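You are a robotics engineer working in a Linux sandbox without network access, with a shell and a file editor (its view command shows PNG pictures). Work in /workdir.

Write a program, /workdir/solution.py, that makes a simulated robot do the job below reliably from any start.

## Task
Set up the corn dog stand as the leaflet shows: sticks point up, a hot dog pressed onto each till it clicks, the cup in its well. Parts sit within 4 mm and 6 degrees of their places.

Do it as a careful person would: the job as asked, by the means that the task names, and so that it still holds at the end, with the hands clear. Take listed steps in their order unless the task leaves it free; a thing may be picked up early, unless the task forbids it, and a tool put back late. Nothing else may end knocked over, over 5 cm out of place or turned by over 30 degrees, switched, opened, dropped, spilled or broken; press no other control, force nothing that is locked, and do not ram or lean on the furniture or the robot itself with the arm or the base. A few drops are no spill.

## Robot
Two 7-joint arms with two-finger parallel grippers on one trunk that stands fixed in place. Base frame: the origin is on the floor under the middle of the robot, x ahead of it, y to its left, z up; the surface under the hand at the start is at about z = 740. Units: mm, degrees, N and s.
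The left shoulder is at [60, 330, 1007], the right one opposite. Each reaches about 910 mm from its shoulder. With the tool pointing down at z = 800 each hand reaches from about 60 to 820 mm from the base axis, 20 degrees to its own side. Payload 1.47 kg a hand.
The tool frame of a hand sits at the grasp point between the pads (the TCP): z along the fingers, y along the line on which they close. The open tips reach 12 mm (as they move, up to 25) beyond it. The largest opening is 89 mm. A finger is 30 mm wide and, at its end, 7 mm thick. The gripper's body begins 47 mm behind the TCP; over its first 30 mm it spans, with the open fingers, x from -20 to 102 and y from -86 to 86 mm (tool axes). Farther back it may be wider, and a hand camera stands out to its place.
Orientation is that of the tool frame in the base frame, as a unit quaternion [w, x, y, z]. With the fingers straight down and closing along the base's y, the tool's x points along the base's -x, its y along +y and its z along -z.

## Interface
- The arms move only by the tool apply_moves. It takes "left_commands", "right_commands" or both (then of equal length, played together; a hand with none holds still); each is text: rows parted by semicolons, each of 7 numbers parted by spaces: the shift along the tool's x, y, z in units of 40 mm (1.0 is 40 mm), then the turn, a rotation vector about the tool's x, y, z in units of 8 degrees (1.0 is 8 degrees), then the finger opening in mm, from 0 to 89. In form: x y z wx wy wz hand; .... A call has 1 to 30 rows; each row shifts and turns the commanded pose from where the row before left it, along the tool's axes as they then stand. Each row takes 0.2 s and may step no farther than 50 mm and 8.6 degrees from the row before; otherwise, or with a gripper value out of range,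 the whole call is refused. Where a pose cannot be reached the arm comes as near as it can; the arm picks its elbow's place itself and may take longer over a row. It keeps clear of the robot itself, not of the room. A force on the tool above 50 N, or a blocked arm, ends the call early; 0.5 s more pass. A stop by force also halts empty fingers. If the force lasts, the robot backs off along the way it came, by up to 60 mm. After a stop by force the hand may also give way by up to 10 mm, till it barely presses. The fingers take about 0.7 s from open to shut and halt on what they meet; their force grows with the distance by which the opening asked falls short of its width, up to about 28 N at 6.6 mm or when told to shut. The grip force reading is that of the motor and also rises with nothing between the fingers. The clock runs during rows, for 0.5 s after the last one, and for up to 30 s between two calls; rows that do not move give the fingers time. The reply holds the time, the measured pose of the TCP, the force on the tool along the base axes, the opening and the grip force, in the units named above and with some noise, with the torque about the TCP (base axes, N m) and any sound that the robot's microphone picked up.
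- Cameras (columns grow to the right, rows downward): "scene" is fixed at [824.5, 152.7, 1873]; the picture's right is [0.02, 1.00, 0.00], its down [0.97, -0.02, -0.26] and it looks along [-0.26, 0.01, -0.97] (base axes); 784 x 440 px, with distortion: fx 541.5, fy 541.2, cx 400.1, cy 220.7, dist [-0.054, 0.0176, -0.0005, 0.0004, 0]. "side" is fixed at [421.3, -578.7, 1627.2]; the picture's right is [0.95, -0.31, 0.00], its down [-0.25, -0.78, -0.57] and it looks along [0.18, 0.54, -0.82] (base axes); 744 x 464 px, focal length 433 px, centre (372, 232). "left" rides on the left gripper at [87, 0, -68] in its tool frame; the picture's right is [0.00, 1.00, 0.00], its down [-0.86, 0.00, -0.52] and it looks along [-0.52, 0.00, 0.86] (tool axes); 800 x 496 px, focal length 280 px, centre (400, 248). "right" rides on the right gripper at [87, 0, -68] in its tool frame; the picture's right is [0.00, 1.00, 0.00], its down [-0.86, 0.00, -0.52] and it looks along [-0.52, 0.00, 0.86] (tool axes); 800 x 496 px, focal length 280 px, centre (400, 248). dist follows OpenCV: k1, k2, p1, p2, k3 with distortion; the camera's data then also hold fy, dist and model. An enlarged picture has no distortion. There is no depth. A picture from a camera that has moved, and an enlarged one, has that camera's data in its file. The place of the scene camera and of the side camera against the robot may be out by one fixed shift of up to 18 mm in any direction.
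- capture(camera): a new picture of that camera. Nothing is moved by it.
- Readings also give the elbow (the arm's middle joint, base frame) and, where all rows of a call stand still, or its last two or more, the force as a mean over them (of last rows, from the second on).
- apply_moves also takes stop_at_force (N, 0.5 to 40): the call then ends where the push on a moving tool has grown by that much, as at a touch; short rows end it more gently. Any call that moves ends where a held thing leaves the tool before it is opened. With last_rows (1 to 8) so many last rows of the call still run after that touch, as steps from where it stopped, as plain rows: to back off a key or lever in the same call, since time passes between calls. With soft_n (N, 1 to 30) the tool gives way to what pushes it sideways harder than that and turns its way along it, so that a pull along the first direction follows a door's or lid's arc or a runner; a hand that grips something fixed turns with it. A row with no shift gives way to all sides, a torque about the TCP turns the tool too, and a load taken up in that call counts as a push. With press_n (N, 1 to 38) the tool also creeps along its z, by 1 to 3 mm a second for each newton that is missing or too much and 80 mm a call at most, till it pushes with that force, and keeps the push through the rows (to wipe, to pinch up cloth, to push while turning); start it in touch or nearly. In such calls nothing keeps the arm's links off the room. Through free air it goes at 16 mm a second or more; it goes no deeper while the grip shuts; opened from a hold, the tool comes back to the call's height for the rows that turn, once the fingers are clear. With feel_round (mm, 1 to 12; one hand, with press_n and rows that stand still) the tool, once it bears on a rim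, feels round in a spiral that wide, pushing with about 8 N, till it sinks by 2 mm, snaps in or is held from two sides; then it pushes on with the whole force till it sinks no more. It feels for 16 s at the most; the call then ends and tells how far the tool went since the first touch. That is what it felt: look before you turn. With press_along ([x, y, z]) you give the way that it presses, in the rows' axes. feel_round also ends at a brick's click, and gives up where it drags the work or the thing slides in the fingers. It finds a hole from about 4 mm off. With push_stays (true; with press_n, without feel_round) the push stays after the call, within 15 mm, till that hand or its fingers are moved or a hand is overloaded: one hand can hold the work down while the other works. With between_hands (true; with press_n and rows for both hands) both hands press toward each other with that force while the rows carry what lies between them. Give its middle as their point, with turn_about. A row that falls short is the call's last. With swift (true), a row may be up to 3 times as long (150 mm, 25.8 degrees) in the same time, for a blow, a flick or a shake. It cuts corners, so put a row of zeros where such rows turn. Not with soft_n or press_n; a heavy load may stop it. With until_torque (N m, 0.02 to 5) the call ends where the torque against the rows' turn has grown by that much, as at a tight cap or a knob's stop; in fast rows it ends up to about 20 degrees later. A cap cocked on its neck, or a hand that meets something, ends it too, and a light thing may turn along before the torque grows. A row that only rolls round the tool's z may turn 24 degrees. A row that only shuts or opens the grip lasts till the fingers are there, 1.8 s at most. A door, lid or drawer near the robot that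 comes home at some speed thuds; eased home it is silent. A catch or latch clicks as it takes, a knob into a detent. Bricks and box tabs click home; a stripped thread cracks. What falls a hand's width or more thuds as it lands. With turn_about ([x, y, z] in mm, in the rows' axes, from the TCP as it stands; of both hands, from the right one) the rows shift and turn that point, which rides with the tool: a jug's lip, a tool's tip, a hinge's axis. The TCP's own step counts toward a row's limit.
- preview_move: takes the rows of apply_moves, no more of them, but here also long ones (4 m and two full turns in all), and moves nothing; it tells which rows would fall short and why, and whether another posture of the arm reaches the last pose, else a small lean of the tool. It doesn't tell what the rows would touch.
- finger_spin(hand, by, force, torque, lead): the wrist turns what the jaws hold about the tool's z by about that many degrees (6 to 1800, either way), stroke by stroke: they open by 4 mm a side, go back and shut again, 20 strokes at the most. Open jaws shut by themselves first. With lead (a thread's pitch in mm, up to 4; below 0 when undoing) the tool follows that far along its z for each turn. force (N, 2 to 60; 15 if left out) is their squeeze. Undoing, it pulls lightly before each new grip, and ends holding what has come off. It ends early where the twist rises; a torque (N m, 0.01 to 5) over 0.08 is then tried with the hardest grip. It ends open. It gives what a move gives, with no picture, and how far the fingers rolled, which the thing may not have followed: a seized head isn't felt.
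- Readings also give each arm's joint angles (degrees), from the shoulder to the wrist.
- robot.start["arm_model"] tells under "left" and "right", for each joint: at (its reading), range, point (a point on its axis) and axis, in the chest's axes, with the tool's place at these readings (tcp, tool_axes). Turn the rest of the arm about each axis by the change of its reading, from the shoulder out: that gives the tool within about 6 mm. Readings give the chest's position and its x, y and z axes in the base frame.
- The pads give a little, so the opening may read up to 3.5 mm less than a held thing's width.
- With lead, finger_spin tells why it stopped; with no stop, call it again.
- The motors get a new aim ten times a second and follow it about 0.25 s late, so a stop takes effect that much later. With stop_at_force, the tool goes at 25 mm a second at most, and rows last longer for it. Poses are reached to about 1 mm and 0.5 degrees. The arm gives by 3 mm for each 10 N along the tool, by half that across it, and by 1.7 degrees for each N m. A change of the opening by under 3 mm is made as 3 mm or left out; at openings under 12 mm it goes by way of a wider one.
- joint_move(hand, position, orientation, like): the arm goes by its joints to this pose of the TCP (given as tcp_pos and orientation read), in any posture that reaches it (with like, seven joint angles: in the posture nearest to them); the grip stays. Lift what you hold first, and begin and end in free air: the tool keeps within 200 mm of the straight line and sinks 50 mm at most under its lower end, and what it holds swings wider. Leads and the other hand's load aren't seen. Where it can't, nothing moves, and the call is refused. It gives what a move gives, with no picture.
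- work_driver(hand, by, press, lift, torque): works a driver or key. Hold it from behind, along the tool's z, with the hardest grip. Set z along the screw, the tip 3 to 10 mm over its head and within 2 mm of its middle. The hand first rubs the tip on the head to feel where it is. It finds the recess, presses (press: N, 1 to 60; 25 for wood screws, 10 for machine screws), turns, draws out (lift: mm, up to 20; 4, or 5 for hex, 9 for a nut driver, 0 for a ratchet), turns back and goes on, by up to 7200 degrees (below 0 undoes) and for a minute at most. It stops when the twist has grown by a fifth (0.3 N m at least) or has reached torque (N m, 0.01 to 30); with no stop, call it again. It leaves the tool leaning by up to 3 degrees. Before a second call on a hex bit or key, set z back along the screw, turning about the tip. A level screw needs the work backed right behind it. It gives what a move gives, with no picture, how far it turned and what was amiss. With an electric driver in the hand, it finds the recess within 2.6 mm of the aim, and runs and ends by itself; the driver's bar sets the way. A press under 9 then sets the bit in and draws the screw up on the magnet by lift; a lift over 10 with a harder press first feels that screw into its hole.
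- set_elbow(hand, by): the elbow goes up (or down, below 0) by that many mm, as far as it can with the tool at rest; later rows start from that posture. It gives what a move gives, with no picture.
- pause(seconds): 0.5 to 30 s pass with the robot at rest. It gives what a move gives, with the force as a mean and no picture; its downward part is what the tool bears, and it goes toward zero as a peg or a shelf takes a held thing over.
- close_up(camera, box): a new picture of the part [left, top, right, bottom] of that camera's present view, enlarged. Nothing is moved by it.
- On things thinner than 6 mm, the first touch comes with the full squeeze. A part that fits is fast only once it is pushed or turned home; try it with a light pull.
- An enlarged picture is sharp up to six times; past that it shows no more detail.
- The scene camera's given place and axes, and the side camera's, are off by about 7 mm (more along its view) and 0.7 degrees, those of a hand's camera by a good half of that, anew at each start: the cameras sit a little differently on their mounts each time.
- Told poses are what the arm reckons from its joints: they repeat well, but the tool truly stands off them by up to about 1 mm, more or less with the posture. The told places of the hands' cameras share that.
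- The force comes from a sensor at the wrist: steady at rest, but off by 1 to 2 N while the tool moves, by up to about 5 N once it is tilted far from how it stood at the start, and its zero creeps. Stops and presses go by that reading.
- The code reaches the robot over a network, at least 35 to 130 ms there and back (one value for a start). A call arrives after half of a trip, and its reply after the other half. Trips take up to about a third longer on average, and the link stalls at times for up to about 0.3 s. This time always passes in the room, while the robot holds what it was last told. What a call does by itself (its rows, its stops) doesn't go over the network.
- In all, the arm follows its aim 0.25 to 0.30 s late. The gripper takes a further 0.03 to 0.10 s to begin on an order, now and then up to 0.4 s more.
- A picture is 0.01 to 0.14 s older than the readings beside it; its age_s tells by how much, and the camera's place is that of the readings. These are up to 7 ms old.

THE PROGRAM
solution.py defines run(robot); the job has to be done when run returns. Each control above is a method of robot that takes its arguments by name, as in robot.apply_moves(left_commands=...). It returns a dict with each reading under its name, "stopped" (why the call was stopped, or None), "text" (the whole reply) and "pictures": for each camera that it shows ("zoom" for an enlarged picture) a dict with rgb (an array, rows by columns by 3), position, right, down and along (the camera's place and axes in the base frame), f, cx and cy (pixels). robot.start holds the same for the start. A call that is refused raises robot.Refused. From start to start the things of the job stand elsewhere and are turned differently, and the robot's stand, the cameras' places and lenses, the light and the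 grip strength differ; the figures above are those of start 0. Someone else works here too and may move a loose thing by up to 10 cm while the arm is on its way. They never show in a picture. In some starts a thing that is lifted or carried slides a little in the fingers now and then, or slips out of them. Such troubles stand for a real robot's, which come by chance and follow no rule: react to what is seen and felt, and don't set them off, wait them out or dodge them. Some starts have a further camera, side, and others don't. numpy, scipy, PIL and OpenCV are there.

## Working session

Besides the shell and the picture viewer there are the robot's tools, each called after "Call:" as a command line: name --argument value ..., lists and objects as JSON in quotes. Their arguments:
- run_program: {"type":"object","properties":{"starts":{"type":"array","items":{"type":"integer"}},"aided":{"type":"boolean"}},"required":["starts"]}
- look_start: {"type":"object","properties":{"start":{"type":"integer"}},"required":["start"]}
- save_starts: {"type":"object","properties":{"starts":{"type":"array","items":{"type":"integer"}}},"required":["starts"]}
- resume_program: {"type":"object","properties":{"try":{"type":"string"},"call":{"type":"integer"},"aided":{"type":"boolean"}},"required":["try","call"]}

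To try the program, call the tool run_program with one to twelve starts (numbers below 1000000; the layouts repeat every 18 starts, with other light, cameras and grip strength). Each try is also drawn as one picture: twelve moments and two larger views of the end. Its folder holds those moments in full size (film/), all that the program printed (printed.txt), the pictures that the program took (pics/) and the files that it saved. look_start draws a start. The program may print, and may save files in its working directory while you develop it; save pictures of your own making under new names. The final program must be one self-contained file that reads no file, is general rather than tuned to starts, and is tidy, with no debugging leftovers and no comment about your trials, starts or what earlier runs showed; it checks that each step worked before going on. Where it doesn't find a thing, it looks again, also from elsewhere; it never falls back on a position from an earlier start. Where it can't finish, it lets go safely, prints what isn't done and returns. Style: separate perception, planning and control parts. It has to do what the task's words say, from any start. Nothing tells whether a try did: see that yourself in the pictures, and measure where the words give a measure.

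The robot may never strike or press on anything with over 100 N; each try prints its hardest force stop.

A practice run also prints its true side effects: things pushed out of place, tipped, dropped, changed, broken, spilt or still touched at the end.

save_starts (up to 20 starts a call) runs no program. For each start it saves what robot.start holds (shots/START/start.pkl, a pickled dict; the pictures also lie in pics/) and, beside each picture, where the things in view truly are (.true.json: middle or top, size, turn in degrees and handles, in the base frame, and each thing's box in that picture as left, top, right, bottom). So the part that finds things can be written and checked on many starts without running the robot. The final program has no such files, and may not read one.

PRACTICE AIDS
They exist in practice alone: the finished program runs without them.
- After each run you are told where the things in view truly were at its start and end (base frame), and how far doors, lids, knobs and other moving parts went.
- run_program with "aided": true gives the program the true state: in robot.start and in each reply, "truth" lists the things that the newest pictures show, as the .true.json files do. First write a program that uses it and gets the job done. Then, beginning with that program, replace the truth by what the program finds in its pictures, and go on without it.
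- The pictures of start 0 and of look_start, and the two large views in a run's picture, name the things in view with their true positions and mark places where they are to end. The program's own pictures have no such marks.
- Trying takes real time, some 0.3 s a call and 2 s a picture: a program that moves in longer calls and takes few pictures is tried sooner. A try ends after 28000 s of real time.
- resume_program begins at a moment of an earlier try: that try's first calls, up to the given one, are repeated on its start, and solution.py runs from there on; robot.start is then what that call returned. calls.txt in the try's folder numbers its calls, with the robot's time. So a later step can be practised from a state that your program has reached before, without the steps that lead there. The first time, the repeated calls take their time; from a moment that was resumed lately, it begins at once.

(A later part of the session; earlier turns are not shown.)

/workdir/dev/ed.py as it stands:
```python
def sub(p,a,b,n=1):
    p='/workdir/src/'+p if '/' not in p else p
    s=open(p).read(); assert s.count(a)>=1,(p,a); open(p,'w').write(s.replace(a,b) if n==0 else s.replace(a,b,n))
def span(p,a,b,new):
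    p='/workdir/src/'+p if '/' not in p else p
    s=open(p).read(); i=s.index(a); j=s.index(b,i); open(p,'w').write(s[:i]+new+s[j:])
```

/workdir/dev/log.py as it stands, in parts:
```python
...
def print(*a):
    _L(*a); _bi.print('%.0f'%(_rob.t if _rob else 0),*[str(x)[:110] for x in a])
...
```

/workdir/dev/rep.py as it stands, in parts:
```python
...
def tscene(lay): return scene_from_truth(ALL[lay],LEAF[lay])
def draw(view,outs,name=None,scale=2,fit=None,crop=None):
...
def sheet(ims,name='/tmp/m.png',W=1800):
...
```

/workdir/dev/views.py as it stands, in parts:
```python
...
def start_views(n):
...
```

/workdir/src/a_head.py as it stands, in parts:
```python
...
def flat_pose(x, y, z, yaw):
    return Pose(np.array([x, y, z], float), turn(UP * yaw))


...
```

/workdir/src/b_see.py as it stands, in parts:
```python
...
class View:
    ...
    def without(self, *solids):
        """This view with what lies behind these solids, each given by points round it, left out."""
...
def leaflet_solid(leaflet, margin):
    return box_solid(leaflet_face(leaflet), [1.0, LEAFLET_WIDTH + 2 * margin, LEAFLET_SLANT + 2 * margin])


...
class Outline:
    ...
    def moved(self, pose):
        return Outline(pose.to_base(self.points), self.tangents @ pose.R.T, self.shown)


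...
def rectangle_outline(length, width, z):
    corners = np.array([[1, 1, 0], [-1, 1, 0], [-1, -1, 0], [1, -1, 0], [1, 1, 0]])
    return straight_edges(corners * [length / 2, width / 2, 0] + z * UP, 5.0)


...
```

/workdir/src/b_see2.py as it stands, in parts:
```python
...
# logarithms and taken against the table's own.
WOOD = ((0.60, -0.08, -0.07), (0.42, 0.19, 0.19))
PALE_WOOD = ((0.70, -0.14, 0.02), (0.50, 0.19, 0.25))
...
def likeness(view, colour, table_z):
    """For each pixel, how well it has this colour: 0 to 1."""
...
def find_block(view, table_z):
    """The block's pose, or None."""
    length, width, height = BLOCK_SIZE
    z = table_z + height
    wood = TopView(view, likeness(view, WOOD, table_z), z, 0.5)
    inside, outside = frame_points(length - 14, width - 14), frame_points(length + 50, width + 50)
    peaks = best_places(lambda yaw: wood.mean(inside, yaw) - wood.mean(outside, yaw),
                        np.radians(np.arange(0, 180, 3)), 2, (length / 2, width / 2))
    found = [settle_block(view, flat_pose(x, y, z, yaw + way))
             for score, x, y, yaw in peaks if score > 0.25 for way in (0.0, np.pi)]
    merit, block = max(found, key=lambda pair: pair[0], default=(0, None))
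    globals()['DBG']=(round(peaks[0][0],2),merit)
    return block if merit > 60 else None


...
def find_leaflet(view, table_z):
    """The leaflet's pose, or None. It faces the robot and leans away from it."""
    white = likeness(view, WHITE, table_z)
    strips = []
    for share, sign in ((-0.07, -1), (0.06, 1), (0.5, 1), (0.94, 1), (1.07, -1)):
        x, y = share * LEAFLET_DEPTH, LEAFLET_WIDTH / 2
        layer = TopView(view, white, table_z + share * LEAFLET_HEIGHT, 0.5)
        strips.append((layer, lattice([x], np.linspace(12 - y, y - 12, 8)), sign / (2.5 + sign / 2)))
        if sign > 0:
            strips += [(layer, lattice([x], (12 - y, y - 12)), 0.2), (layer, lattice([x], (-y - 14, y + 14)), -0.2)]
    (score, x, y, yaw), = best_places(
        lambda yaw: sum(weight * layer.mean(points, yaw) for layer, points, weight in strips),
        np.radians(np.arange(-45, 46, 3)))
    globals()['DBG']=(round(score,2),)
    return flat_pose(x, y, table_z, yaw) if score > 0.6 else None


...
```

```bash
cd /workdir && cat dev/bench.sh; ls dev; cat dev/bench.py 2>/dev/null | head -80; cat dev/views.py; cat dev/rep.py; cat dev/bsum.py
```

```text
#!/bin/bash
cd /workdir; export OMP_NUM_THREADS=1; python dev/bench.py $1 0 > /tmp/b0 2>&1 & python dev/bench.py $1 1 > /tmp/b1 2>&1; wait; tail -qn1 /tmp/b0 /tmp/b1
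aided1.py
all.py
base.py
bench.py
bench.sh
brief.sh
bsum.py
drop.py
ed.py
grid.py
kin.py
lib.py
log.py
mkresume.py
mont.py
p1.py
p2.py
p3.py
p4.py
p4x.py
p5.py
p6.py
p7.py
plantest.py
reach.py
rep.py
t1.py
t2.py
t3.py
t4.py
t5.py
t6.py
t7.py
truth.py
views.py
x1.py
# usage: bench.py what part(0/1)   what: block trays leaflet cup
exec(open('/workdir/dev/views.py').read())
what=sys.argv[1].split(','); part=int(sys.argv[2])
def cases():
    for n in STARTS[part::2]:
        for k,v in start_views(n).items(): yield '%d_%s'%(n,k),n%18,v
    for f in sorted(files('01[3-9]','calibrate')+files('0[2-9]','calibrate')+files('01[3-9]','overviews')+files('0[2-9]','overviews'))[part::2]:
        if int(f.split('/')[2][:3])<16:
            s=Shot('',f); yield f[5:-4],s.lay,s.view
res={}
def note(w,name,vis,ok,found,extra=''):
    print('LOG',w,name,'%.2f'%vis,int(ok),int(bool(found)),*globals().get('DBG',()))
    r=res.setdefault(w,[0,0,0,0])
    if vis>0.85: r[0]+=1; r[1]+=ok
    elif vis>0.6: r[3]+=ok
    if found and not ok: r[2]+=1
    if (vis>0.85 and not ok) or (found and not ok): print(w,name,'vis %.2f'%vis,'FALSE' if found else 'miss',extra,flush=True)
for name,lay,v in cases():
    sc=tscene(lay); vm=v.without(leaflet_solid(sc.leaflet,5.0)); va=vm.among(sc.loose_of(CUP))
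    if 'block' in what:
        vis=va.sees(rectangle_outline(360,100,0).moved(sc.block).points).mean(); b=find_block(vm,740.)
        note('block',name,vis,bool(b and np.linalg.norm(b.p-sc.block.p)<45 and abs(b.R[:,0]@sc.block.R[:,0])>0.99),b,b and b.p-sc.block.p)
    if 'trays' in what:
        for t in (STICK_REST,RIBBED_BOARD):
            T=sc.trays[t]; vis=va.sees(rectangle_outline(t.length,t.width,6).moved(T).points).mean(); b=find_tray(vm,t,740.)
            note('tray%d'%t.width,name,vis,bool(b and np.linalg.norm(b.p-T.p)<45 and abs(b.R[:,0]@T.R[:,0])>0.98),b,b and b.p-T.p)
    if 'leaflet' in what:
        F=leaflet_face(sc.leaflet); vis=v.sees(F.to_base(lattice(np.linspace(-210,210,9),np.linspace(-150,150,7))@[[0,1,0],[0,0,1]])).mean(); b=find_leaflet(v,740.)
        note('leaflet',name,vis,bool(b and np.linalg.norm(b.p-sc.leaflet.p)<50 and abs(b.R[:,0]@sc.leaflet.R[:,0])>0.98),b,b and b.p-sc.leaflet.p)
    if 'cup' in what:
        c=sc.loose_of(CUP)[0]; vis=v.sees(ring_outline(c.head,37,20).points).mean(); vv=v.without(leaflet_solid(sc.leaflet,-15.0))
        L=[(s,k) for s,k in find_cups(vv,740.,5) if s>0.4 and not sc.on_block(k.foot) and not sc.tray_under(k.foot)]
        note('cup',name,vis,any(k.distance_to(c)<45 for s,k in L),False,[(round(s,2),k.foot[:2]) for s,k in L])
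print({k:'visible %d found %d false %d partly %d'%tuple(v) for k,v in res.items()})
exec(open('/workdir/dev/rep.py').read())
def start_views(n):
    st=pickle.load(open(f'shots/{n}/start.pkl','rb')); out={}
    class R:
        start=st
        def capture(_,camera): return {'pictures':{camera:st['pictures'][camera]}}
    a=Arms.__new__(Arms); a.robot=R(); a.readings=dict(st); a.clicks=0; key=repr(st['chest position'])
    if 'm' not in _models:
        chest=Pose(np.array(st["chest position"], float), np.array(st["chest axes"], float).T)
        _models['m']={h:ArmModel(st['arm_model'][h],chest) for h in HANDS}
    a.models=_models['m']; c=Cameras(R(),a)
    return {k:c.look(k) for k in st['pictures']}
STARTS=sorted(int(s) for s in os.listdir('shots'))
import pickle,glob,json,sys,time,os
os.chdir('/workdir')
for f in sorted(glob.glob('src/*.py'))+['dev/truth.py','dev/all.py']: exec(compile(open(f).read(),f,'exec'))
np.set_printoptions(precision=1,suppress=True,linewidth=190)
KINDS={k.name:k for k in (STICK,HOT_DOG,CUP)}
def unplain(x):
    if isinstance(x,tuple) and x and isinstance(x[0],str) and x[0]=='Pose': return Pose(x[1],x[2])
    if isinstance(x,tuple) and x and isinstance(x[0],str) and x[0]=='Part': return Part(KINDS[x[1]],*x[2:])
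    if isinstance(x,dict): return {({260.0:STICK_REST,270.0:RIBBED_BOARD}.get(k,k) if isinstance(k,float) else k):unplain(v) for k,v in x.items()}
    if isinstance(x,list): return [unplain(v) for v in x]
    return x
_models={}
class Shot:
    """a saved picture with the program's state at that time"""
    def __init__(s,run,n,mounts=None):
        s.f=n if isinstance(n,str) else glob.glob(f'runs/{run}*/%03d_*.pkl'%n)[0]; s.f=s.f[:-4]
        d=s.d=pickle.load(open(s.f+'.pkl','rb')); d['pic']['rgb']=cv2.imread(s.f+'.png')[...,::-1].copy()
        s.camera=d['camera']; s.truth=d['truth']; sc=unplain(d['scene']); sc['stand']={(KINDS[k],n):v for (k,n),v in sc['stand'].items()} if 'stand' in sc else {**{(STICK,n):v for n,v in sc['sticks'].items()},**{(HOT_DOG,n):v for n,v in sc['hot_dogs'].items()}}; s.scene=Scene(**{k:v for k,v in sc.items() if k in Scene.__dataclass_fields__}); s.loads=unplain(d['loads'])
        class R:
            start=d['last']
            def capture(_,camera): return {'pictures':{camera:d['pic']}}
        a=s.arms=Arms.__new__(Arms); a.robot=R(); a.readings=dict(d["last"]); a.clicks=0
        key=repr(d['last']['chest position'])
        if key not in _models:
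            chest=Pose(np.array(d['last']["chest position"], float), np.array(d['last']["chest axes"], float).T)
            _models[key]={h:ArmModel(d['last']['arm_model'][h],chest) for h in HANDS}
        a.models=_models[key]
        c=s.cameras=Cameras.__new__(Cameras); c.robot=R(); c.arms=a; c.fixed=unplain(d['fixed']); c.mounts=mounts or unplain(d['mounts']); c.calibrated=set(HANDS) if mounts else d['calibrated']
        s.view=c.look(s.camera); s.tool=a.pose(s.camera) if s.camera in HANDS else None
        s.lay=int(s.f.split('start')[1].split('/')[0])%18
    def true(s,name): return [t for t in s.truth or [] if name in t['name']]
    def held(s,h=None):
        h=h or next(iter(s.loads)); return s.loads[h].moved(s.arms.pose(h))
def files(run,tag=''): return sorted(glob.glob(f'runs/{run}*/[0-9][0-9][0-9]_{tag}*.pkl'))
def tscene(lay): return scene_from_truth(ALL[lay],LEAF[lay])
def draw(view,outs,name=None,scale=2,fit=None,crop=None):
    im=view.rgb*(0.55+0.45*view.open[...,None]); im=cv2.resize(im.astype(np.uint8),None,fx=scale,fy=scale,interpolation=cv2.INTER_CUBIC)
    for o in outs:
        p,n,s=in_picture(view,o)
        for i,(a,b) in enumerate(zip(p,s)):
            if abs(a).max()<5000: cv2.circle(im,tuple(int(round(((x+.5)*scale-.5)*16)) for x in a),16,(0,255,0) if b and (fit is None or fit[i]) else (255,0,255) if b else (0,0,255),-1,cv2.LINE_AA,4)
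    if crop is not None: im=im[max(crop[1],0)*scale:crop[3]*scale,max(crop[0],0)*scale:crop[2]*scale]
    if name: cv2.imwrite(name,im[...,::-1])
    return im
def around(view,pts,m=25):
    p=view.project(pts); return [int(p[:,0].min()-m),int(p[:,1].min()-m),int(p[:,0].max()+m),int(p[:,1].max()+m)]
def sheet(ims,name='/tmp/m.png',W=1800):
    rows=[];row=[];w=0
    for im in ims:
        if w+im.shape[1]>W and row: rows.append(row);row=[];w=0
        row.append(im[:,:W]); w+=im.shape[1]+4
    rows.append(row); H=sum(max(i.shape[0] for i in r)+4 for r in rows); out=np.zeros((H,W,3),np.uint8); y=0
    for r in rows:
        x=0
        for im in r: out[y:y+im.shape[0],x:x+im.shape[1]]=im; x+=im.shape[1]+4
        y+=max(i.shape[0] for i in r)+4
    cv2.imwrite(name,out[...,::-1])
def recal(run,verbose=False):
    """mounts of an old run, calibrated anew"""
    out={}
    for h in HANDS:
        S=[s for s in (Shot(run,f) for f in files(run,'calibrate')) if s.camera==h][:4]
        m0=S[0].cameras.mounts[h]; m,sup=calibrate_on_fingers([s.view for s in S],m0,np.mean([s.arms.width(h) for s in S]))
        vs=[s.view.posed(s.tool@m) for s in S]; B=tscene(S[0].lay).block
        for hs in (10,0.02):
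            m2,b,sup2=calibrate_on_block(vs,m,B,hs)
            if verbose: d=m0.inverse()@m2; print(run,h,'%.2f %.2f'%(sup,sup2),d.p,np.round(Rotation.from_matrix(d.R).as_rotvec()*57.3,2).tolist(),b.p-B.p)
        out[h]=m2
    return out
def mounts_of(run): return {h:Pose(*v) for h,v in pickle.load(open('/tmp/mounts.pkl','rb'))[run].items()}
import numpy as np,collections,sys
np.set_printoptions(precision=2,suppress=True,linewidth=200)
R=collections.defaultdict(list)
for l in open('/tmp/b0').readlines()+open('/tmp/b1').readlines():
    w=l.split()
    if w[0]=='LOG': R[w[1]].append((w[2],float(w[3]),int(w[4]),int(w[5]),[float(x) for x in w[6:]]))
for k,L in R.items():
    for lo,hi in ((0.85,1.1),(0.6,0.85),(-1,0.6)):
        A=np.array([r[4] for r in L if lo<r[1]<=hi and r[2]])
        if len(A): print(k,'ok vis>',lo,len(A),np.percentile(A,[0,1,5,50],axis=0).T.tolist().__repr__()[:0],np.percentile(A,[0,1,5,50],axis=0).T.ravel())
    print(' FALSE',[(r[0],r[1],*r[4]) for r in L if r[3] and not r[2]][:14],sum(r[3] and not r[2] for r in L))
    print(' miss',[(r[0],r[1],*r[4]) for r in L if not r[3] and r[1]>0.85][:14])
```

```bash
cd /workdir && cat src/g_job2.py
```

```text
class Job(Workplace):
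    """Sets the parts in, one by one, and checks each step."""

    def do(self):
        self.persist(self.get_bearings)
        for _ in range(40):
            if not self.persist(self.do_next):
                return
        raise Unfinished("the parts don't stay in their places")

    def do_next(self):
        """Do the step that is due, the far places first; False if there is none."""
        self.examine("stand")
        for kind, number in self.scene.stand:
            if kind is HOT_DOG and (kind, number) not in self.pressed:
                self.press_home(number)
                return True
        for kind in (STICK, HOT_DOG, CUP):
            if vacant := self.scene.vacant(kind):
                shoulder = self.arms.models[HAND_FOR[kind]].points[0]
                self.set_in(kind, max(vacant, key=lambda n: np.linalg.norm(self.scene.goal(kind, n).foot - shoulder)))
                if not any(map(self.scene.vacant, PLACES)):
                    self.examined.discard("stand")      # the finished stand is looked over once more
                return True
        return False

    def persist(self, step, *arguments):
        """Do the step; after a setback, empty the hands, look at the table again and do it anew."""
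        for attempt in range(TRIES):
            try:
                if attempt:
                    self.empty_hands()
                    self.survey()
                return step(*arguments)
            except Setback as setback:
                print(f"Setback: {setback}.")
        raise Unfinished("a step failed again and again")

    def set_in(self, kind, number):
        """Bring a part of this kind to its place."""
        hand = self.fetch(kind, number)
        for attempt, ahead in enumerate((0.0, 2.0, -2.0)):
            stroke, view = self.bring_near(hand, number)
            found, steady = check_in_hand(view, self.held(hand), self.arms.pose(hand))
            if steady and not attempt:
                self.hold(hand, found)
            elif self.measure_load(hand, view) > 3.0:
                stroke, view = self.bring_near(hand, number)
            if kind is HOT_DOG:
                is_in = self.press_on(hand, number, stroke, view, ahead)
            else:
                is_in = self.lower_in(hand, number, stroke)
            if is_in:
                return
        self.examined.discard("stand")
        raise Setback(f"the {kind.name} doesn't go in")

    # ---- what the hands hold --------------------------------------------------------

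    def has_load(self, hand):
        width = 2 * self.loads[hand].kind.radius
        return abs(self.arms.width(hand) - width) < 1.2 + 0.12 * width

    def held(self, hand):
        """The part in this hand, in the base frame."""
        if not self.has_load(hand):
            raise Setback(f"the {self.loads[hand].kind.name} isn't in the fingers")
        return self.loads[hand].moved(self.arms.pose(hand))

    def hold(self, hand, part):
        self.loads[hand] = part.moved(self.arms.pose(hand).inverse())

    def let_go(self, hand, way_out):
        self.arms.fingers(hand, self.loads.pop(hand).kind.opening)
        self.arms.move(hand, self.arms.pose(hand).shifted(way_out))

    def empty_hands(self):
        """Put down what the hands hold; a part that was lost over its place counts as there till that is seen."""
        for hand, load in list(self.loads.items()):
            if self.has_load(hand):
                self.put_aside(hand)
                continue
            tool = self.arms.pose(hand)
            self.let_go(hand, -Planner.BACK_OFF * tool.R[:, 2])
            self.examined.discard(load.kind)
            for number in self.scene.vacant(load.kind):
                goal = self.scene.goal(load.kind, number)
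                if np.linalg.norm(level(tool.to_base(load.foot) - goal.foot)) < 20.0:
                    self.scene.stand[load.kind, number] = goal
                    self.examined.discard("stand")

    def put_aside(self, hand):
        """Put the held part down where it can be taken anew."""
        kind = self.loads[hand].kind
        self.park(other_hand(hand))
        stroke = self.begin(hand, lambda: self.planner.set_down(hand, self.loads[hand], None))
        if stroke is None:
            raise Unfinished(f"there is no place to put the {kind.name} down")
        _, above, down, away = stroke.poses
        self.arms.move(hand, above)
        if self.arms.move(hand, down.shifted(8.0 * UP), stop_at=4.0):
            self.arms.move(hand, down.shifted(-8.0 * (kind is CUP) * UP), 2.0, stop_at=3.0)
        part = self.held(hand)
        self.let_go(hand, away.p - down.p)
        self.scene.loose.append(Part(CUP, level(part.foot) + self.scene.table_z * UP, UP) if kind is CUP else part)
        self.examined.discard(kind)

    # ---- taking ---------------------------------------------------------------------

    def either_hand(self, kind, plan):
        """The hand for which plan gives the better stroke, and that stroke or None."""
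        usual = HAND_FOR[kind]
        self.park(other_hand(usual))
        stroke = plan(usual)
        if stroke is None or stroke.cost > 3.0:
            self.park(usual)
            other = plan(other_hand(usual))
            if other and (stroke is None or other.cost + 1.5 < stroke.cost):
                return other_hand(usual), other
        return usual, stroke

    def fetch(self, kind, number):
        """Take a part of this kind, first moving it to a better place if need be; gives the hand that holds it."""
        for _ in range(6):
            self.examine("block", kind)
            if hand := self.take_or_move(kind, self.scene.goal(kind, number)):
                return hand
        raise Setback(f"the {kind.name} can't be taken so that it can be set in")

    def take_or_move(self, kind, goal):
        """Take a part so that it can be set in, and give the hand; or only move it to where that is easier."""
        parts = sorted(self.scene.loose_of(kind), key=lambda part: part.middle[0])
        if not parts:
            self.examined.discard(kind)
            raise Setback(f"no loose {kind.name} is to be seen")
        for in_notch in (False, True):      # strays first, while the stand leaves the most room
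            group = [part for part in parts if self.scene.in_notch(part) == in_notch]
            for target, part in itertools.product((goal, None), group):
                hand, stroke = self.either_hand(kind, lambda hand: self.planner.transfer(hand, part, target))
                if stroke:
                    self.take(hand, part, stroke)
                    return hand if target else self.put_aside(hand)
            if kind is not CUP and any(map(self.dislodge, group)):
                return None
        raise Unfinished(f"neither hand can take a {kind.name}")

    def dislodge(self, rod):
        """Push a rod that can't be taken where it lies toward a place where it can; False if there is no way to."""
        for shift in self.planner.escapes(rod):
            hand, stroke = self.either_hand(rod.kind, lambda hand: self.planner.shove(hand, rod, shift))
            if stroke:
                self.shove(hand, rod, stroke)
                return True
        return False

    def shove(self, hand, rod, stroke):
        arms, (hover, behind, pushed, lifted) = self.arms, stroke.poses
        self.park(other_hand(hand))
        arms.fingers(hand, 0.0)
        self.travel(hand, stroke.posture, hover)
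        self.examined -= {rod.kind, "block"}
        feel = Planner.TOUCH_DOWN * UP * (rod.kind is STICK)
        if not (arms.move(hand, behind.shifted(6.0 * UP), stop_at=4.0)
                and arms.move(hand, behind.shifted(-feel), 1.0, stop_at=3.0)):
            behind = behind.shifted((arms.pose(hand).p[2] + 1.0 - behind.p[2]) * UP)
            arms.move(hand, behind, loaded=True)
        arms.move(hand, pushed.shifted((behind.p[2] - pushed.p[2]) * UP), 5.0, stop_at=4.0)
        arms.move(hand, arms.pose(hand).shifted(lifted.p - pushed.p))

    def take(self, hand, part, stroke):
        arms, kind = self.arms, part.kind
        self.park(other_hand(hand))
        arms.fingers(hand, 89.0 if kind is CUP else kind.opening)
        self.travel(hand, stroke.posture, stroke.poses[0])
        view = self.cameras.look(hand)
        self.examined.discard(kind)      # till the part is safely in the fingers
        found = measure_cup([view], part, 5.0) if kind is CUP else measure_lying(view, part, 5.0)
        if not found or found.distance_to(part) > 6.0:
            raise Setback(f"the {kind.name} isn't where it was")
        hover, grasp, lifted = (part.motion_to(found) @ pose for pose in stroke.poses)
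        arms.move(hand, hover)
        if not arms.move(hand, grasp, stop_at=4.0) and np.linalg.norm(arms.pose(hand).p - grasp.p) > 5.5:
            arms.move(hand, hover)
            raise Setback(f"the fingers met something on their way to the {kind.name}")
        arms.fingers(hand, 0.0)
        self.hold(hand, found.gripped(arms.pose(hand)))
        if not self.has_load(hand):
            self.let_go(hand, hover.p - grasp.p)
            raise Setback(f"the fingers missed the {kind.name}")
        self.examined.add(kind)
        self.scene.loose.remove(part)
        self.hold(hand, check_in_hand(self.cameras.look(hand), self.held(hand), arms.pose(hand))[0])
        arms.move(hand, lifted)
        self.held(hand)

    # ---- carrying -------------------------------------------------------------------

    def bring_near(self, hand, number):
        """Carry the held part near to its place: the stroke that sets it in, and the view from there."""
        load = self.loads[hand]
        stroke = self.begin(hand, lambda: self.planner.set_down(hand, load, self.scene.goal(load.kind, number)))
        if stroke is None:
            raise Setback(f"the {load.kind.name} can't be set in as it is held")
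        view = self.cameras.look(hand)
        self.locate_block(view)
        return stroke, view

    def measure_load(self, hand, own_view):
        """Let the other hand look from the side at how the part sits in this one; gives how far it has moved."""
        tool, part, helper = self.arms.pose(hand), self.held(hand), other_hand(hand)
        side_view = self.look_at(helper, part.at(50.0), 230.0,
                                 looking([oblique(way * tool.R[:, 1], 70) for way in (1, -1)]))
        self.park(helper)
        side_view = self.tied_to_block(side_view).among(self.scene.parts())
        if part.kind is STICK:      # it isn't to be mistaken for one that stands behind it
            side_view = side_view.without(*(part_solid(other, 1.5) for other in self.scene.stand.values()))
        found = measure_in_hand(own_view, side_view, part, tool)
        if found is None:
            raise Setback(f"the {part.kind.name} can't be made out in the fingers")
        self.hold(hand, found)
        return found.distance_to(part)

    # ---- setting in -----------------------------------------------------------------

    def lower_in(self, hand, number, stroke):
        """Lower the stick into its hole, or the cup into its well, feeling for the opening; True if it is in."""
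        arms, kind = self.arms, self.loads[hand].kind
        goal, depth, direction = self.scene.goal(kind, number), ENGAGEMENT[kind], facing(stroke.poses[2])
        seated = pose_for(self.loads[hand], goal, direction)
        for ahead, aside in TAPS:
            trial = seated.shifted(ahead * direction + aside * np.cross(UP, direction))
            touched = (arms.move(hand, trial.shifted((depth + 5.0) * UP), 5.0, stop_at=4.0)
                       and not arms.move(hand, trial.shifted(-12.0 * UP), 2.5, stop_at=5.0))
            if touched and self.held(hand).foot[2] < goal.foot[2] + depth - 15.0:
                self.let_go(hand, stroke.poses[3].p - stroke.poses[2].p)
                self.confirm(hand, kind, number)
                return True
            arms.move_to_height(hand, seated.p[2] + depth + (12.0 if touched else 20.0))
            if not touched:
                break
        return False

    def confirm(self, hand, kind, number):
        """See that the part that was let go stands in its place; if that isn't plain, the stand is looked over."""
        found = self.measure_placed(kind, number, [self.cameras.look(hand)])
        self.scene.stand[kind, number] = found or self.scene.goal(kind, number)
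        if not found:
            self.examined.discard("stand")

    def press_on(self, hand, number, stroke, near_view, ahead):
        """Slip the hot dog over its stick's point and press it down; True if it is on the stick."""
        arms, scene, load = self.arms, self.scene, self.loads[hand]
        goal, stick, direction = scene.goal(HOT_DOG, number), scene.stand[STICK, number], facing(stroke.poses[2])
        seated = pose_for(load, goal, direction)
        above = seated.shifted((ENGAGEMENT[HOT_DOG] + 20.0) * UP)
        views = [self.among_parts(near_view, but=stick)]
        arms.move(hand, above)
        views.append(self.among_parts(self.cameras.look(hand), but=stick))
        stick = measure_standing(views, scene.goal(STICK, number), scene.block) or stick
        on_point = pose_for(load, Part(HOT_DOG, stick.head + ahead * direction, UP), direction)
        clicks = arms.clicks
        is_down = (arms.move(hand, on_point.shifted(8.0 * UP), 5.0, stop_at=3.0)
                   and arms.move(hand, on_point.shifted(-16.0 * UP), 4.0, stop_at=3.0)
                   and not arms.move(hand, seated.shifted(-10.0 * UP), 4.0, stop_at=4.0)
                   and self.held(hand).foot[2] < goal.foot[2] + 30.0)
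        push = (Push.CLICKED if arms.clicks > clicks
                else arms.push_till_click(hand, seated, (20.0, 28.0)) if is_down else Push.MET_NOTHING)
        if push is Push.MET_NOTHING:
            arms.move_to_height(hand, above.p[2])
            return False
        if push is Push.CLICKED:
            self.pressed.add((HOT_DOG, number))
        scene.stand[HOT_DOG, number] = goal
        arms.move(hand, seated.shifted((arms.pose(hand).p[2] + 1.5 - seated.p[2]) * UP), loaded=True)
        self.let_go(hand, stroke.poses[3].p - stroke.poses[2].p)
        return True

    def press_home(self, number):
        """Press on the top of a hot dog that is on its stick but hasn't clicked."""
        self.examine("block")
        arms, known = self.arms, self.scene.stand[HOT_DOG, number]
        hand, stroke = self.either_hand(HOT_DOG, lambda hand: self.planner.top_press(hand, known))
        if stroke is None:
            raise Unfinished("a hot dog that hasn't clicked is out of reach")
        self.park(other_hand(hand))
        arms.fingers(hand, 0.0)
        self.travel(hand, stroke.posture, stroke.poses[0])
        self.locate_block(self.cameras.look(hand))
        _, above, touch = (known.motion_to(self.scene.stand[HOT_DOG, number]) @ pose for pose in stroke.poses)
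        arms.move(hand, above)
        touched = not arms.move(hand, touch.shifted(-12.0 * UP), 2.5, stop_at=4.0)
        push = arms.push_till_click(hand, touch, (20.0, 28.0, 34.0)) if touched else Push.MET_NOTHING
        arms.move_to_height(hand, above.p[2])
        if push is Push.MET_NOTHING:
            self.examined.discard("stand")
            raise Setback("the fingers didn't come down on the hot dog")
        if push is Push.RESISTED:
            print("A hot dog is pressed down as hard as is safe, but no click was heard.")
        self.pressed.add((HOT_DOG, number))

    # ---- the end --------------------------------------------------------------------

    def withdraw(self):
        self.empty_hands()
        self.park(*HANDS)

    def undone(self):
        counts = [f"{len(self.scene.vacant(kind))} {kind.name}(s)" for kind in PLACES]
        unpressed = sum(place[0] is HOT_DOG and place not in self.pressed for place in self.scene.stand)
        return f"Not set in: {', '.join(counts)}; not pressed home: {unpressed} hot dog(s)"


def run(robot):
    job = Job(robot)
    try:
        job.do()
        print("The stand is set up.")
    except (Unfinished, robot.Refused) as reason:
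        print(f"Not finished: {reason}. {job.undone()}.")
    try:
        job.withdraw()
    except (Setback, Unfinished, robot.Refused) as reason:
        print(f"The hands couldn't be drawn clear: {reason}.")
```

```bash
cd /workdir && python dev/bsum.py; cat > /tmp/a.py <<'E'
exec(open('/workdir/dev/views.py').read())
ims=[]
for n,k in ((1,'left'),(277,'left'),(222,'side')):
    v=start_views(n)[k]; sc=tscene(n%18); vm=v.without(leaflet_solid(sc.leaflet,5.0)); b=find_block(vm,740.); print(n,k,DBG,b and b.p,sc.block.p)
    ims.append(draw(vm,[rectangle_outline(360,100,0).moved(sc.block)]+([rectangle_outline(360,100,0).moved(b)] if b else []),scale=1))
    ims.append(cv2.cvtColor((likeness(v,WOOD,740.)*255).astype(np.uint8),cv2.COLOR_GRAY2RGB))
sheet(ims,W=1620)
E
OMP_NUM_THREADS=1 python /tmp/a.py
```

```text
block ok vis> 0.85 546  [  0.48   0.55   0.6    0.87  67.   139.95 172.25 202.  ]
block ok vis> 0.6 121  [  0.38   0.45   0.49   0.68  85.    91.   106.   160.  ]
block ok vis> -1 26  [ 0.33  0.34  0.36  0.46 61.   62.25 66.75 93.5 ]
 FALSE [('8_scene', 0.43, 0.45, 63.0), ('14_side', 0.49, 0.53, 84.0), ('204_left', 0.44, 0.44, 62.0), ('204_side', 0.69, 0.6, 92.0), ('222_side', 0.99, 0.94, 134.0), ('230_left', 0.07, 0.27, 65.0), ('240_side', 0.66, 0.56, 79.0), ('242_scene', 0.71, 0.67, 61.0), ('242_side', 0.55, 0.56, 69.0), ('260_scene', 0.52, 0.56, 78.0), ('266_left', 0.56, 0.46, 65.0), ('276_scene', 0.62, 0.66, 96.0), ('278_scene', 0.79, 0.73, 98.0), ('296_scene', 0.42, 0.47, 63.0)] 27
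 miss [('1_left', 1.0, 0.29, 5.0), ('277_left', 1.0, 0.35, -58.0), ('018_start54/003_calibrate', 1.0, 0.65, -10.0)]
tray110 ok vis> 0.85 373  [0.51 0.53 0.57 0.83]
tray110 ok vis> 0.6 97  [0.5  0.5  0.51 0.62]
tray110 ok vis> -1 15  [0.51 0.51 0.51 0.54]
 FALSE [('291_side', 1.0, 0.52)] 1
 miss [('2_right', 0.88, 0.5), ('270_right', 0.96, 0.47), ('296_side', 0.89, 0.48), ('201_side', 1.0, 0.5), ('247_right', 0.86, 0.49), ('251_side', 0.86, 0.42), ('259_right', 1.0, 0.49), ('016_start37/004_calibrate', 0.89, 0.43), ('017_start55/004_calibrate', 0.99, 0.46), ('018_start55/004_calibrate', 0.99, 0.47)]
tray140 ok vis> 0.85 343  [0.56 0.69 0.73 0.89]
tray140 ok vis> 0.6 155  [0.5  0.52 0.55 0.67]
tray140 ok vis> -1 28  [0.5  0.5  0.5  0.54]
 FALSE [('214_side', 0.89, 0.78), ('015_start22/011_calibrate', 0.0, 0.55), ('015_start26/002_calibrate', 0.26, 0.5), ('016_start46/005_calibrate', 0.54, 0.63), ('017_start54/005_calibrate', 0.59, 0.51), ('018_start54/005_calibrate', 0.59, 0.51)] 6
 miss []
leaflet ok vis> 0.85 242  [0.76 0.87 0.94 1.31]
leaflet ok vis> 0.6 29  [0.77 0.78 0.83 1.02]
leaflet ok vis> -1 157  [0.6  0.6  0.61 0.68]
 FALSE [('212_left', 0.27, 0.69), ('230_left', 0.3, 0.63), ('234_left', 0.46, 0.66), ('240_left', 0.29, 0.67), ('254_right', 0.3, 0.7), ('284_left', 0.27, 0.63), ('292_right', 0.29, 0.66), ('9_right', 0.44, 0.65), ('11_left', 0.41, 0.65), ('17_left', 0.35, 0.61), ('205_left', 0.32, 0.61), ('217_right', 0.24, 0.73), ('221_left', 0.4, 0.62), ('223_right', 0.37, 0.61)] 24
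 miss []
1 left (0.29, np.int64(5)) None [721.  38. 776.]
277 left (0.35, np.int64(-58)) None [609.  57. 776.]
222 side (0.94, np.int64(134)) [504.1  14.6 776. ] [507. -48. 776.]
```

View /tmp/m.png

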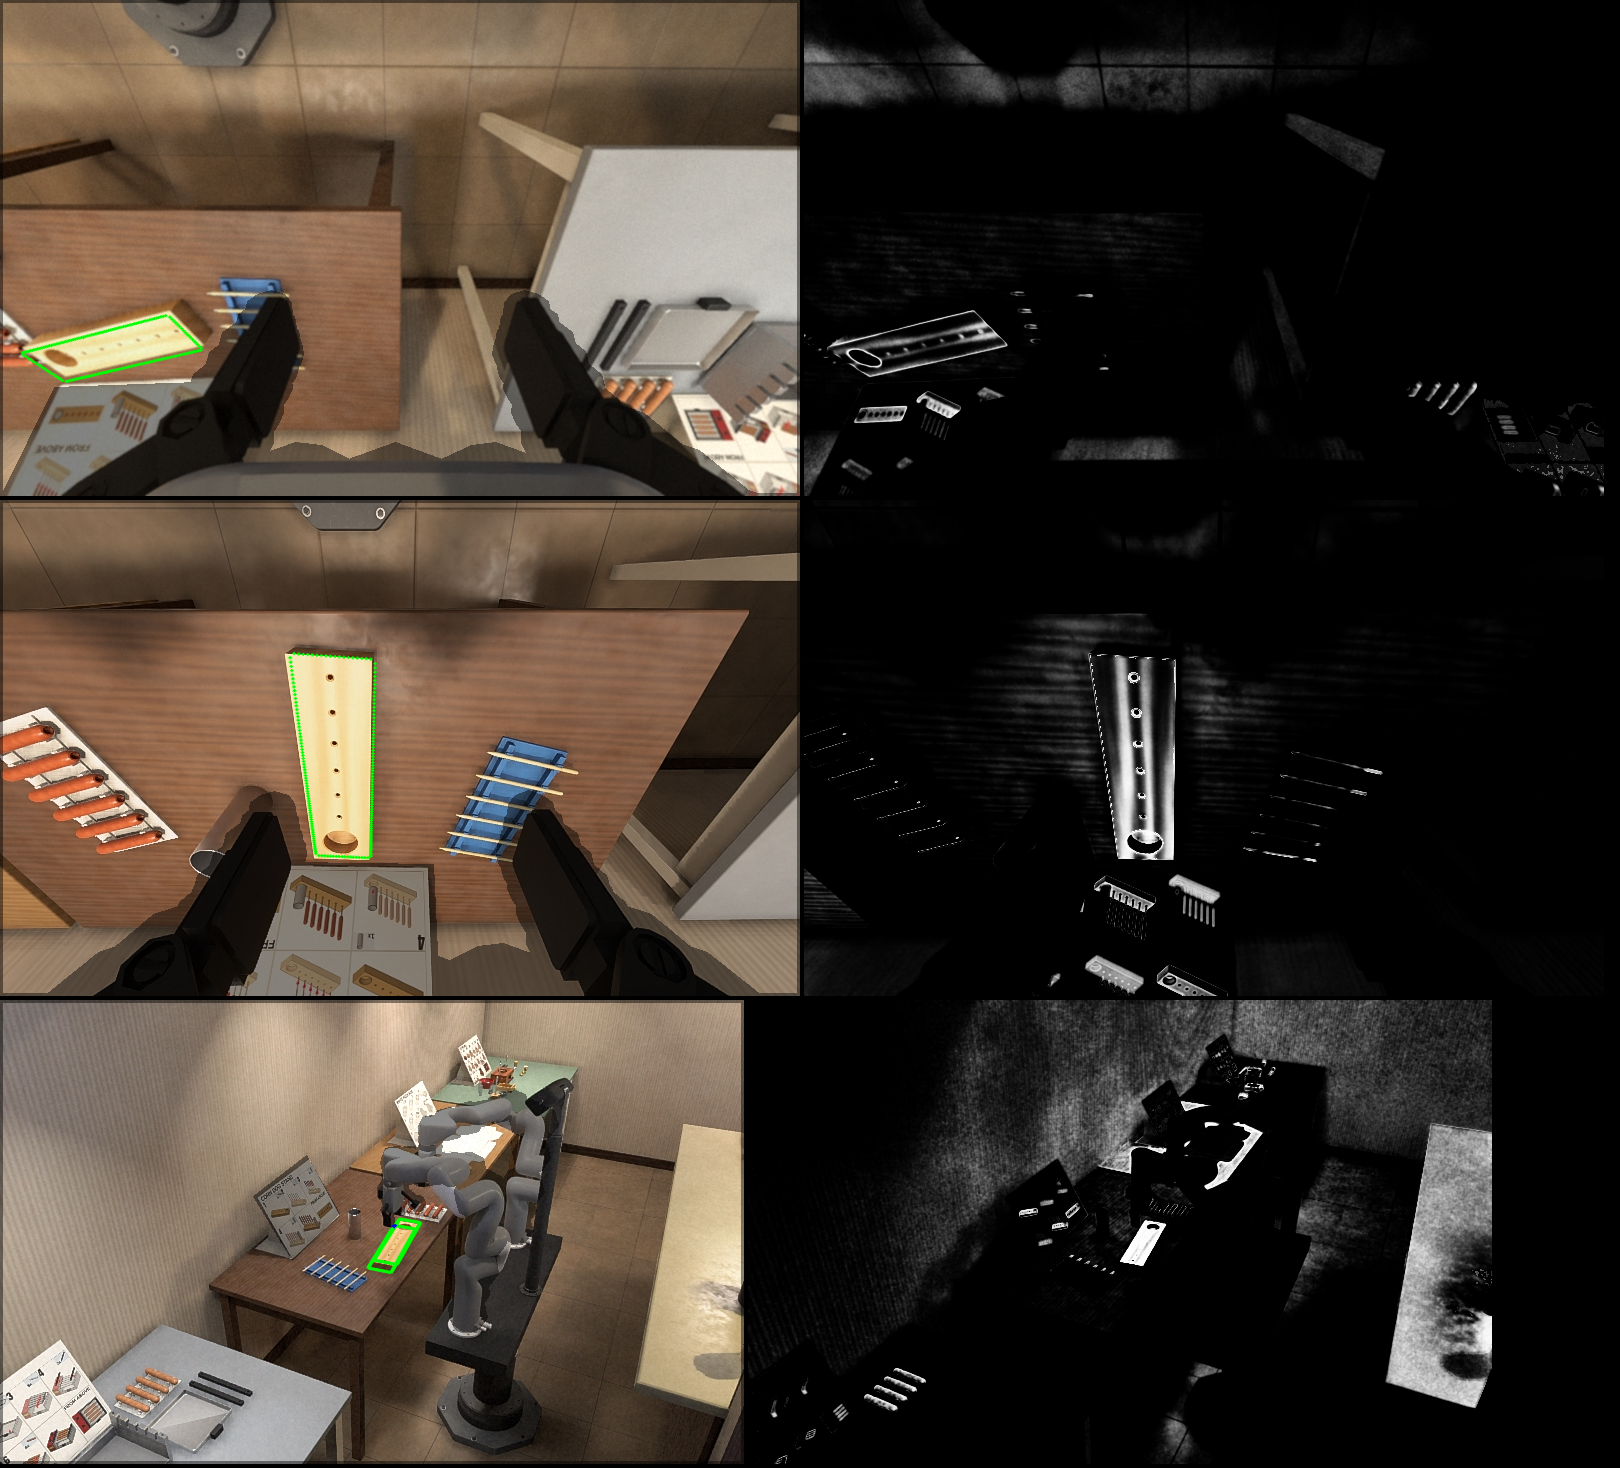

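```bash
cd /workdir && cat > /tmp/e.py <<'E'
exec(open('/workdir/dev/ed.py').read())
sub('b_see2.py','WOOD = ((0.60, -0.08, -0.07), (0.42, 0.19, 0.19))','WOOD = ((0.72, -0.08, -0.07), (0.53, 0.19, 0.19))')
sub('b_see2.py','return block if merit > 60 else None','return block if merit > 105 else None')
sub('b_see2.py','return flat_pose(x, y, table_z, yaw) if score > 0.6 else None','return flat_pose(x, y, table_z, yaw) if score > 0.75 else None')
E
python /tmp/e.py; time dev/bench.sh block; python dev/bsum.py; grep -v "^$" runs/019_start104/log.txt | cut -c1-170 | sed -n '1,200p' | grep -n "PIC\|find_\|Setback\|measure_cup" | head -70
```

```text
{'block': 'visible 325 found 320 false 1 partly 62'}
{'block': 'visible 310 found 302 false 4 partly 54'}
block ok vis> 0.85 616  [  0.32   0.52   0.59   0.86 125.   160.   174.75 202.  ]
block ok vis> 0.6 120  [  0.36   0.38   0.48   0.68 106.   106.   109.95 160.5 ]
block ok vis> -1 10  [  0.38   0.38   0.4    0.48 106.   106.   106.   126.  ]
 FALSE [('222_side', 0.99, 0.93, 134.0), ('11_right', 0.69, 0.68, 111.0), ('213_right', 0.78, 0.74, 122.0), ('227_right', 0.66, 0.63, 107.0), ('285_right', 0.76, 0.72, 117.0)] 5
 miss [('017_start53/011_calibrate', 0.88, 0.56, 51.0), ('018_start53/014_calibrate', 0.94, 0.66, 77.0), ('019_start104/004_calibrate', 0.9, 0.26, -53.0), ('019_start104/006_calibrate', 1.0, 0.31, -66.0), ('1_left', 1.0, 0.29, 5.0), ('277_left', 1.0, 0.34, -58.0), ('013_start1/004_calibrate', 0.91, 0.69, 82.0), ('017_start53/012_calibrate', 0.94, 0.66, 67.0), ('017_start54/003_calibrate', 1.0, 0.63, 0.0), ('018_start53/013_calibrate', 0.88, 0.56, 49.0), ('018_start54/003_calibrate', 1.0, 0.65, -10.0), ('019_start106/014_overviews', 1.0, 0.56, -34.0)]
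3:    3        PIC 001_overviews scene
4:        . find_leaflet [894. -84. 740.] 0.0  
5:        . find_block None  
6:        . find_tray [734. 186. 740.] 3.0  
7:        . find_tray [ 592. -414.  740.] 174.0  
8:    4        PIC 002_overviews side
9:        . find_block [ 596.  -107.4  776. ] -88.9  
11:    6        PIC 003_calibrate right
14:    9        PIC 004_calibrate right
17:   12        PIC 005_calibrate right
19:   14        PIC 006_calibrate right
21:        . find_block None  
26:   16        PIC 007_rods_on_tray right
27:        . find_tray [ 602. -422.  740.] 174.0  
32:   18        PIC 008_with_foot_first right
35:   20        PIC 009_with_foot_first right
63:Setback: the right hand has nowhere to look from.
65:   22        PIC 010_overviews scene
66:        . find_leaflet [894. -84. 740.] 0.0  
67:        . find_block None  
68:        . find_tray [734. 186. 740.] 3.0  
69:        . find_tray [ 592. -414.  740.] 174.0  
70:   23        PIC 011_overviews side
71:        . find_block [ 595.4 -108.5  776. ] -88.9  
72:   24        PIC 012_overviews scene
73:        . find_leaflet [894. -84. 740.] 0.0  
74:        . find_block None  
75:        . find_tray [734. 186. 740.] 3.0  
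76:        . find_tray [ 592. -414.  740.] 174.0  
77:   25        PIC 013_overviews side
78:        . find_block [ 596.  -107.4  776. ] -88.9  
80:   27        PIC 014_rods_on_tray right
81:        . find_tray [ 606. -416.  740.] 177.0  
86:   29        PIC 015_with_foot_first right
89:   31        PIC 016_with_foot_first right
117:Setback: the right hand has nowhere to look from.
119:   33        PIC 017_overviews scene
120:        . find_leaflet [894. -86. 740.] 0.0  
121:        . find_block None  
122:        . find_tray [734. 186. 740.] 3.0  
123:        . find_tray [ 592. -414.  740.] 174.0  
124:   34        PIC 018_overviews side
125:        . find_block [ 596.  -107.5  776. ] -88.9  
126:   35        PIC 019_overviews scene
127:        . find_leaflet [894. -86. 740.] 0.0  
128:        . find_block None  
129:        . find_tray [734. 186. 740.] 3.0  
130:        . find_tray [ 592. -414.  740.] 174.0  
131:   36        PIC 020_overviews side
132:        . find_block [ 595.4 -108.4  776. ] -88.9  
134:   38        PIC 021_rods_on_tray right
135:        . find_tray [ 608. -416.  740.] 174.0  
140:   40        PIC 022_with_foot_first right
143:   42        PIC 023_with_foot_first right
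171:Setback: the right hand has nowhere to look from.
173:   44        PIC 024_overviews scene
174:        . find_leaflet [894. -86. 740.] 0.0  
175:        . find_block None  
176:        . find_tray [734. 186. 740.] 3.0  
177:        . find_tray [ 592. -414.  740.] 174.0  
178:   45        PIC 025_overviews side
179:        . find_block [ 596.  -107.4  776. ] -88.8  
180:   46        PIC 026_overviews scene
181:        . find_leaflet [894. -84. 740.] 0.0  
182:        . find_block None  
183:        . find_tray [734. 186. 740.] 3.0  
184:        . find_tray [ 592. -414.  740.] 174.0  
185:   47        PIC 027_overviews side
186:        . find_block [ 595.5 -108.4  776. ] -88.9  
188:   49        PIC 028_rods_on_tray right
real	3m58.524s
user	7m39.098s
sys	0m4.534s
```

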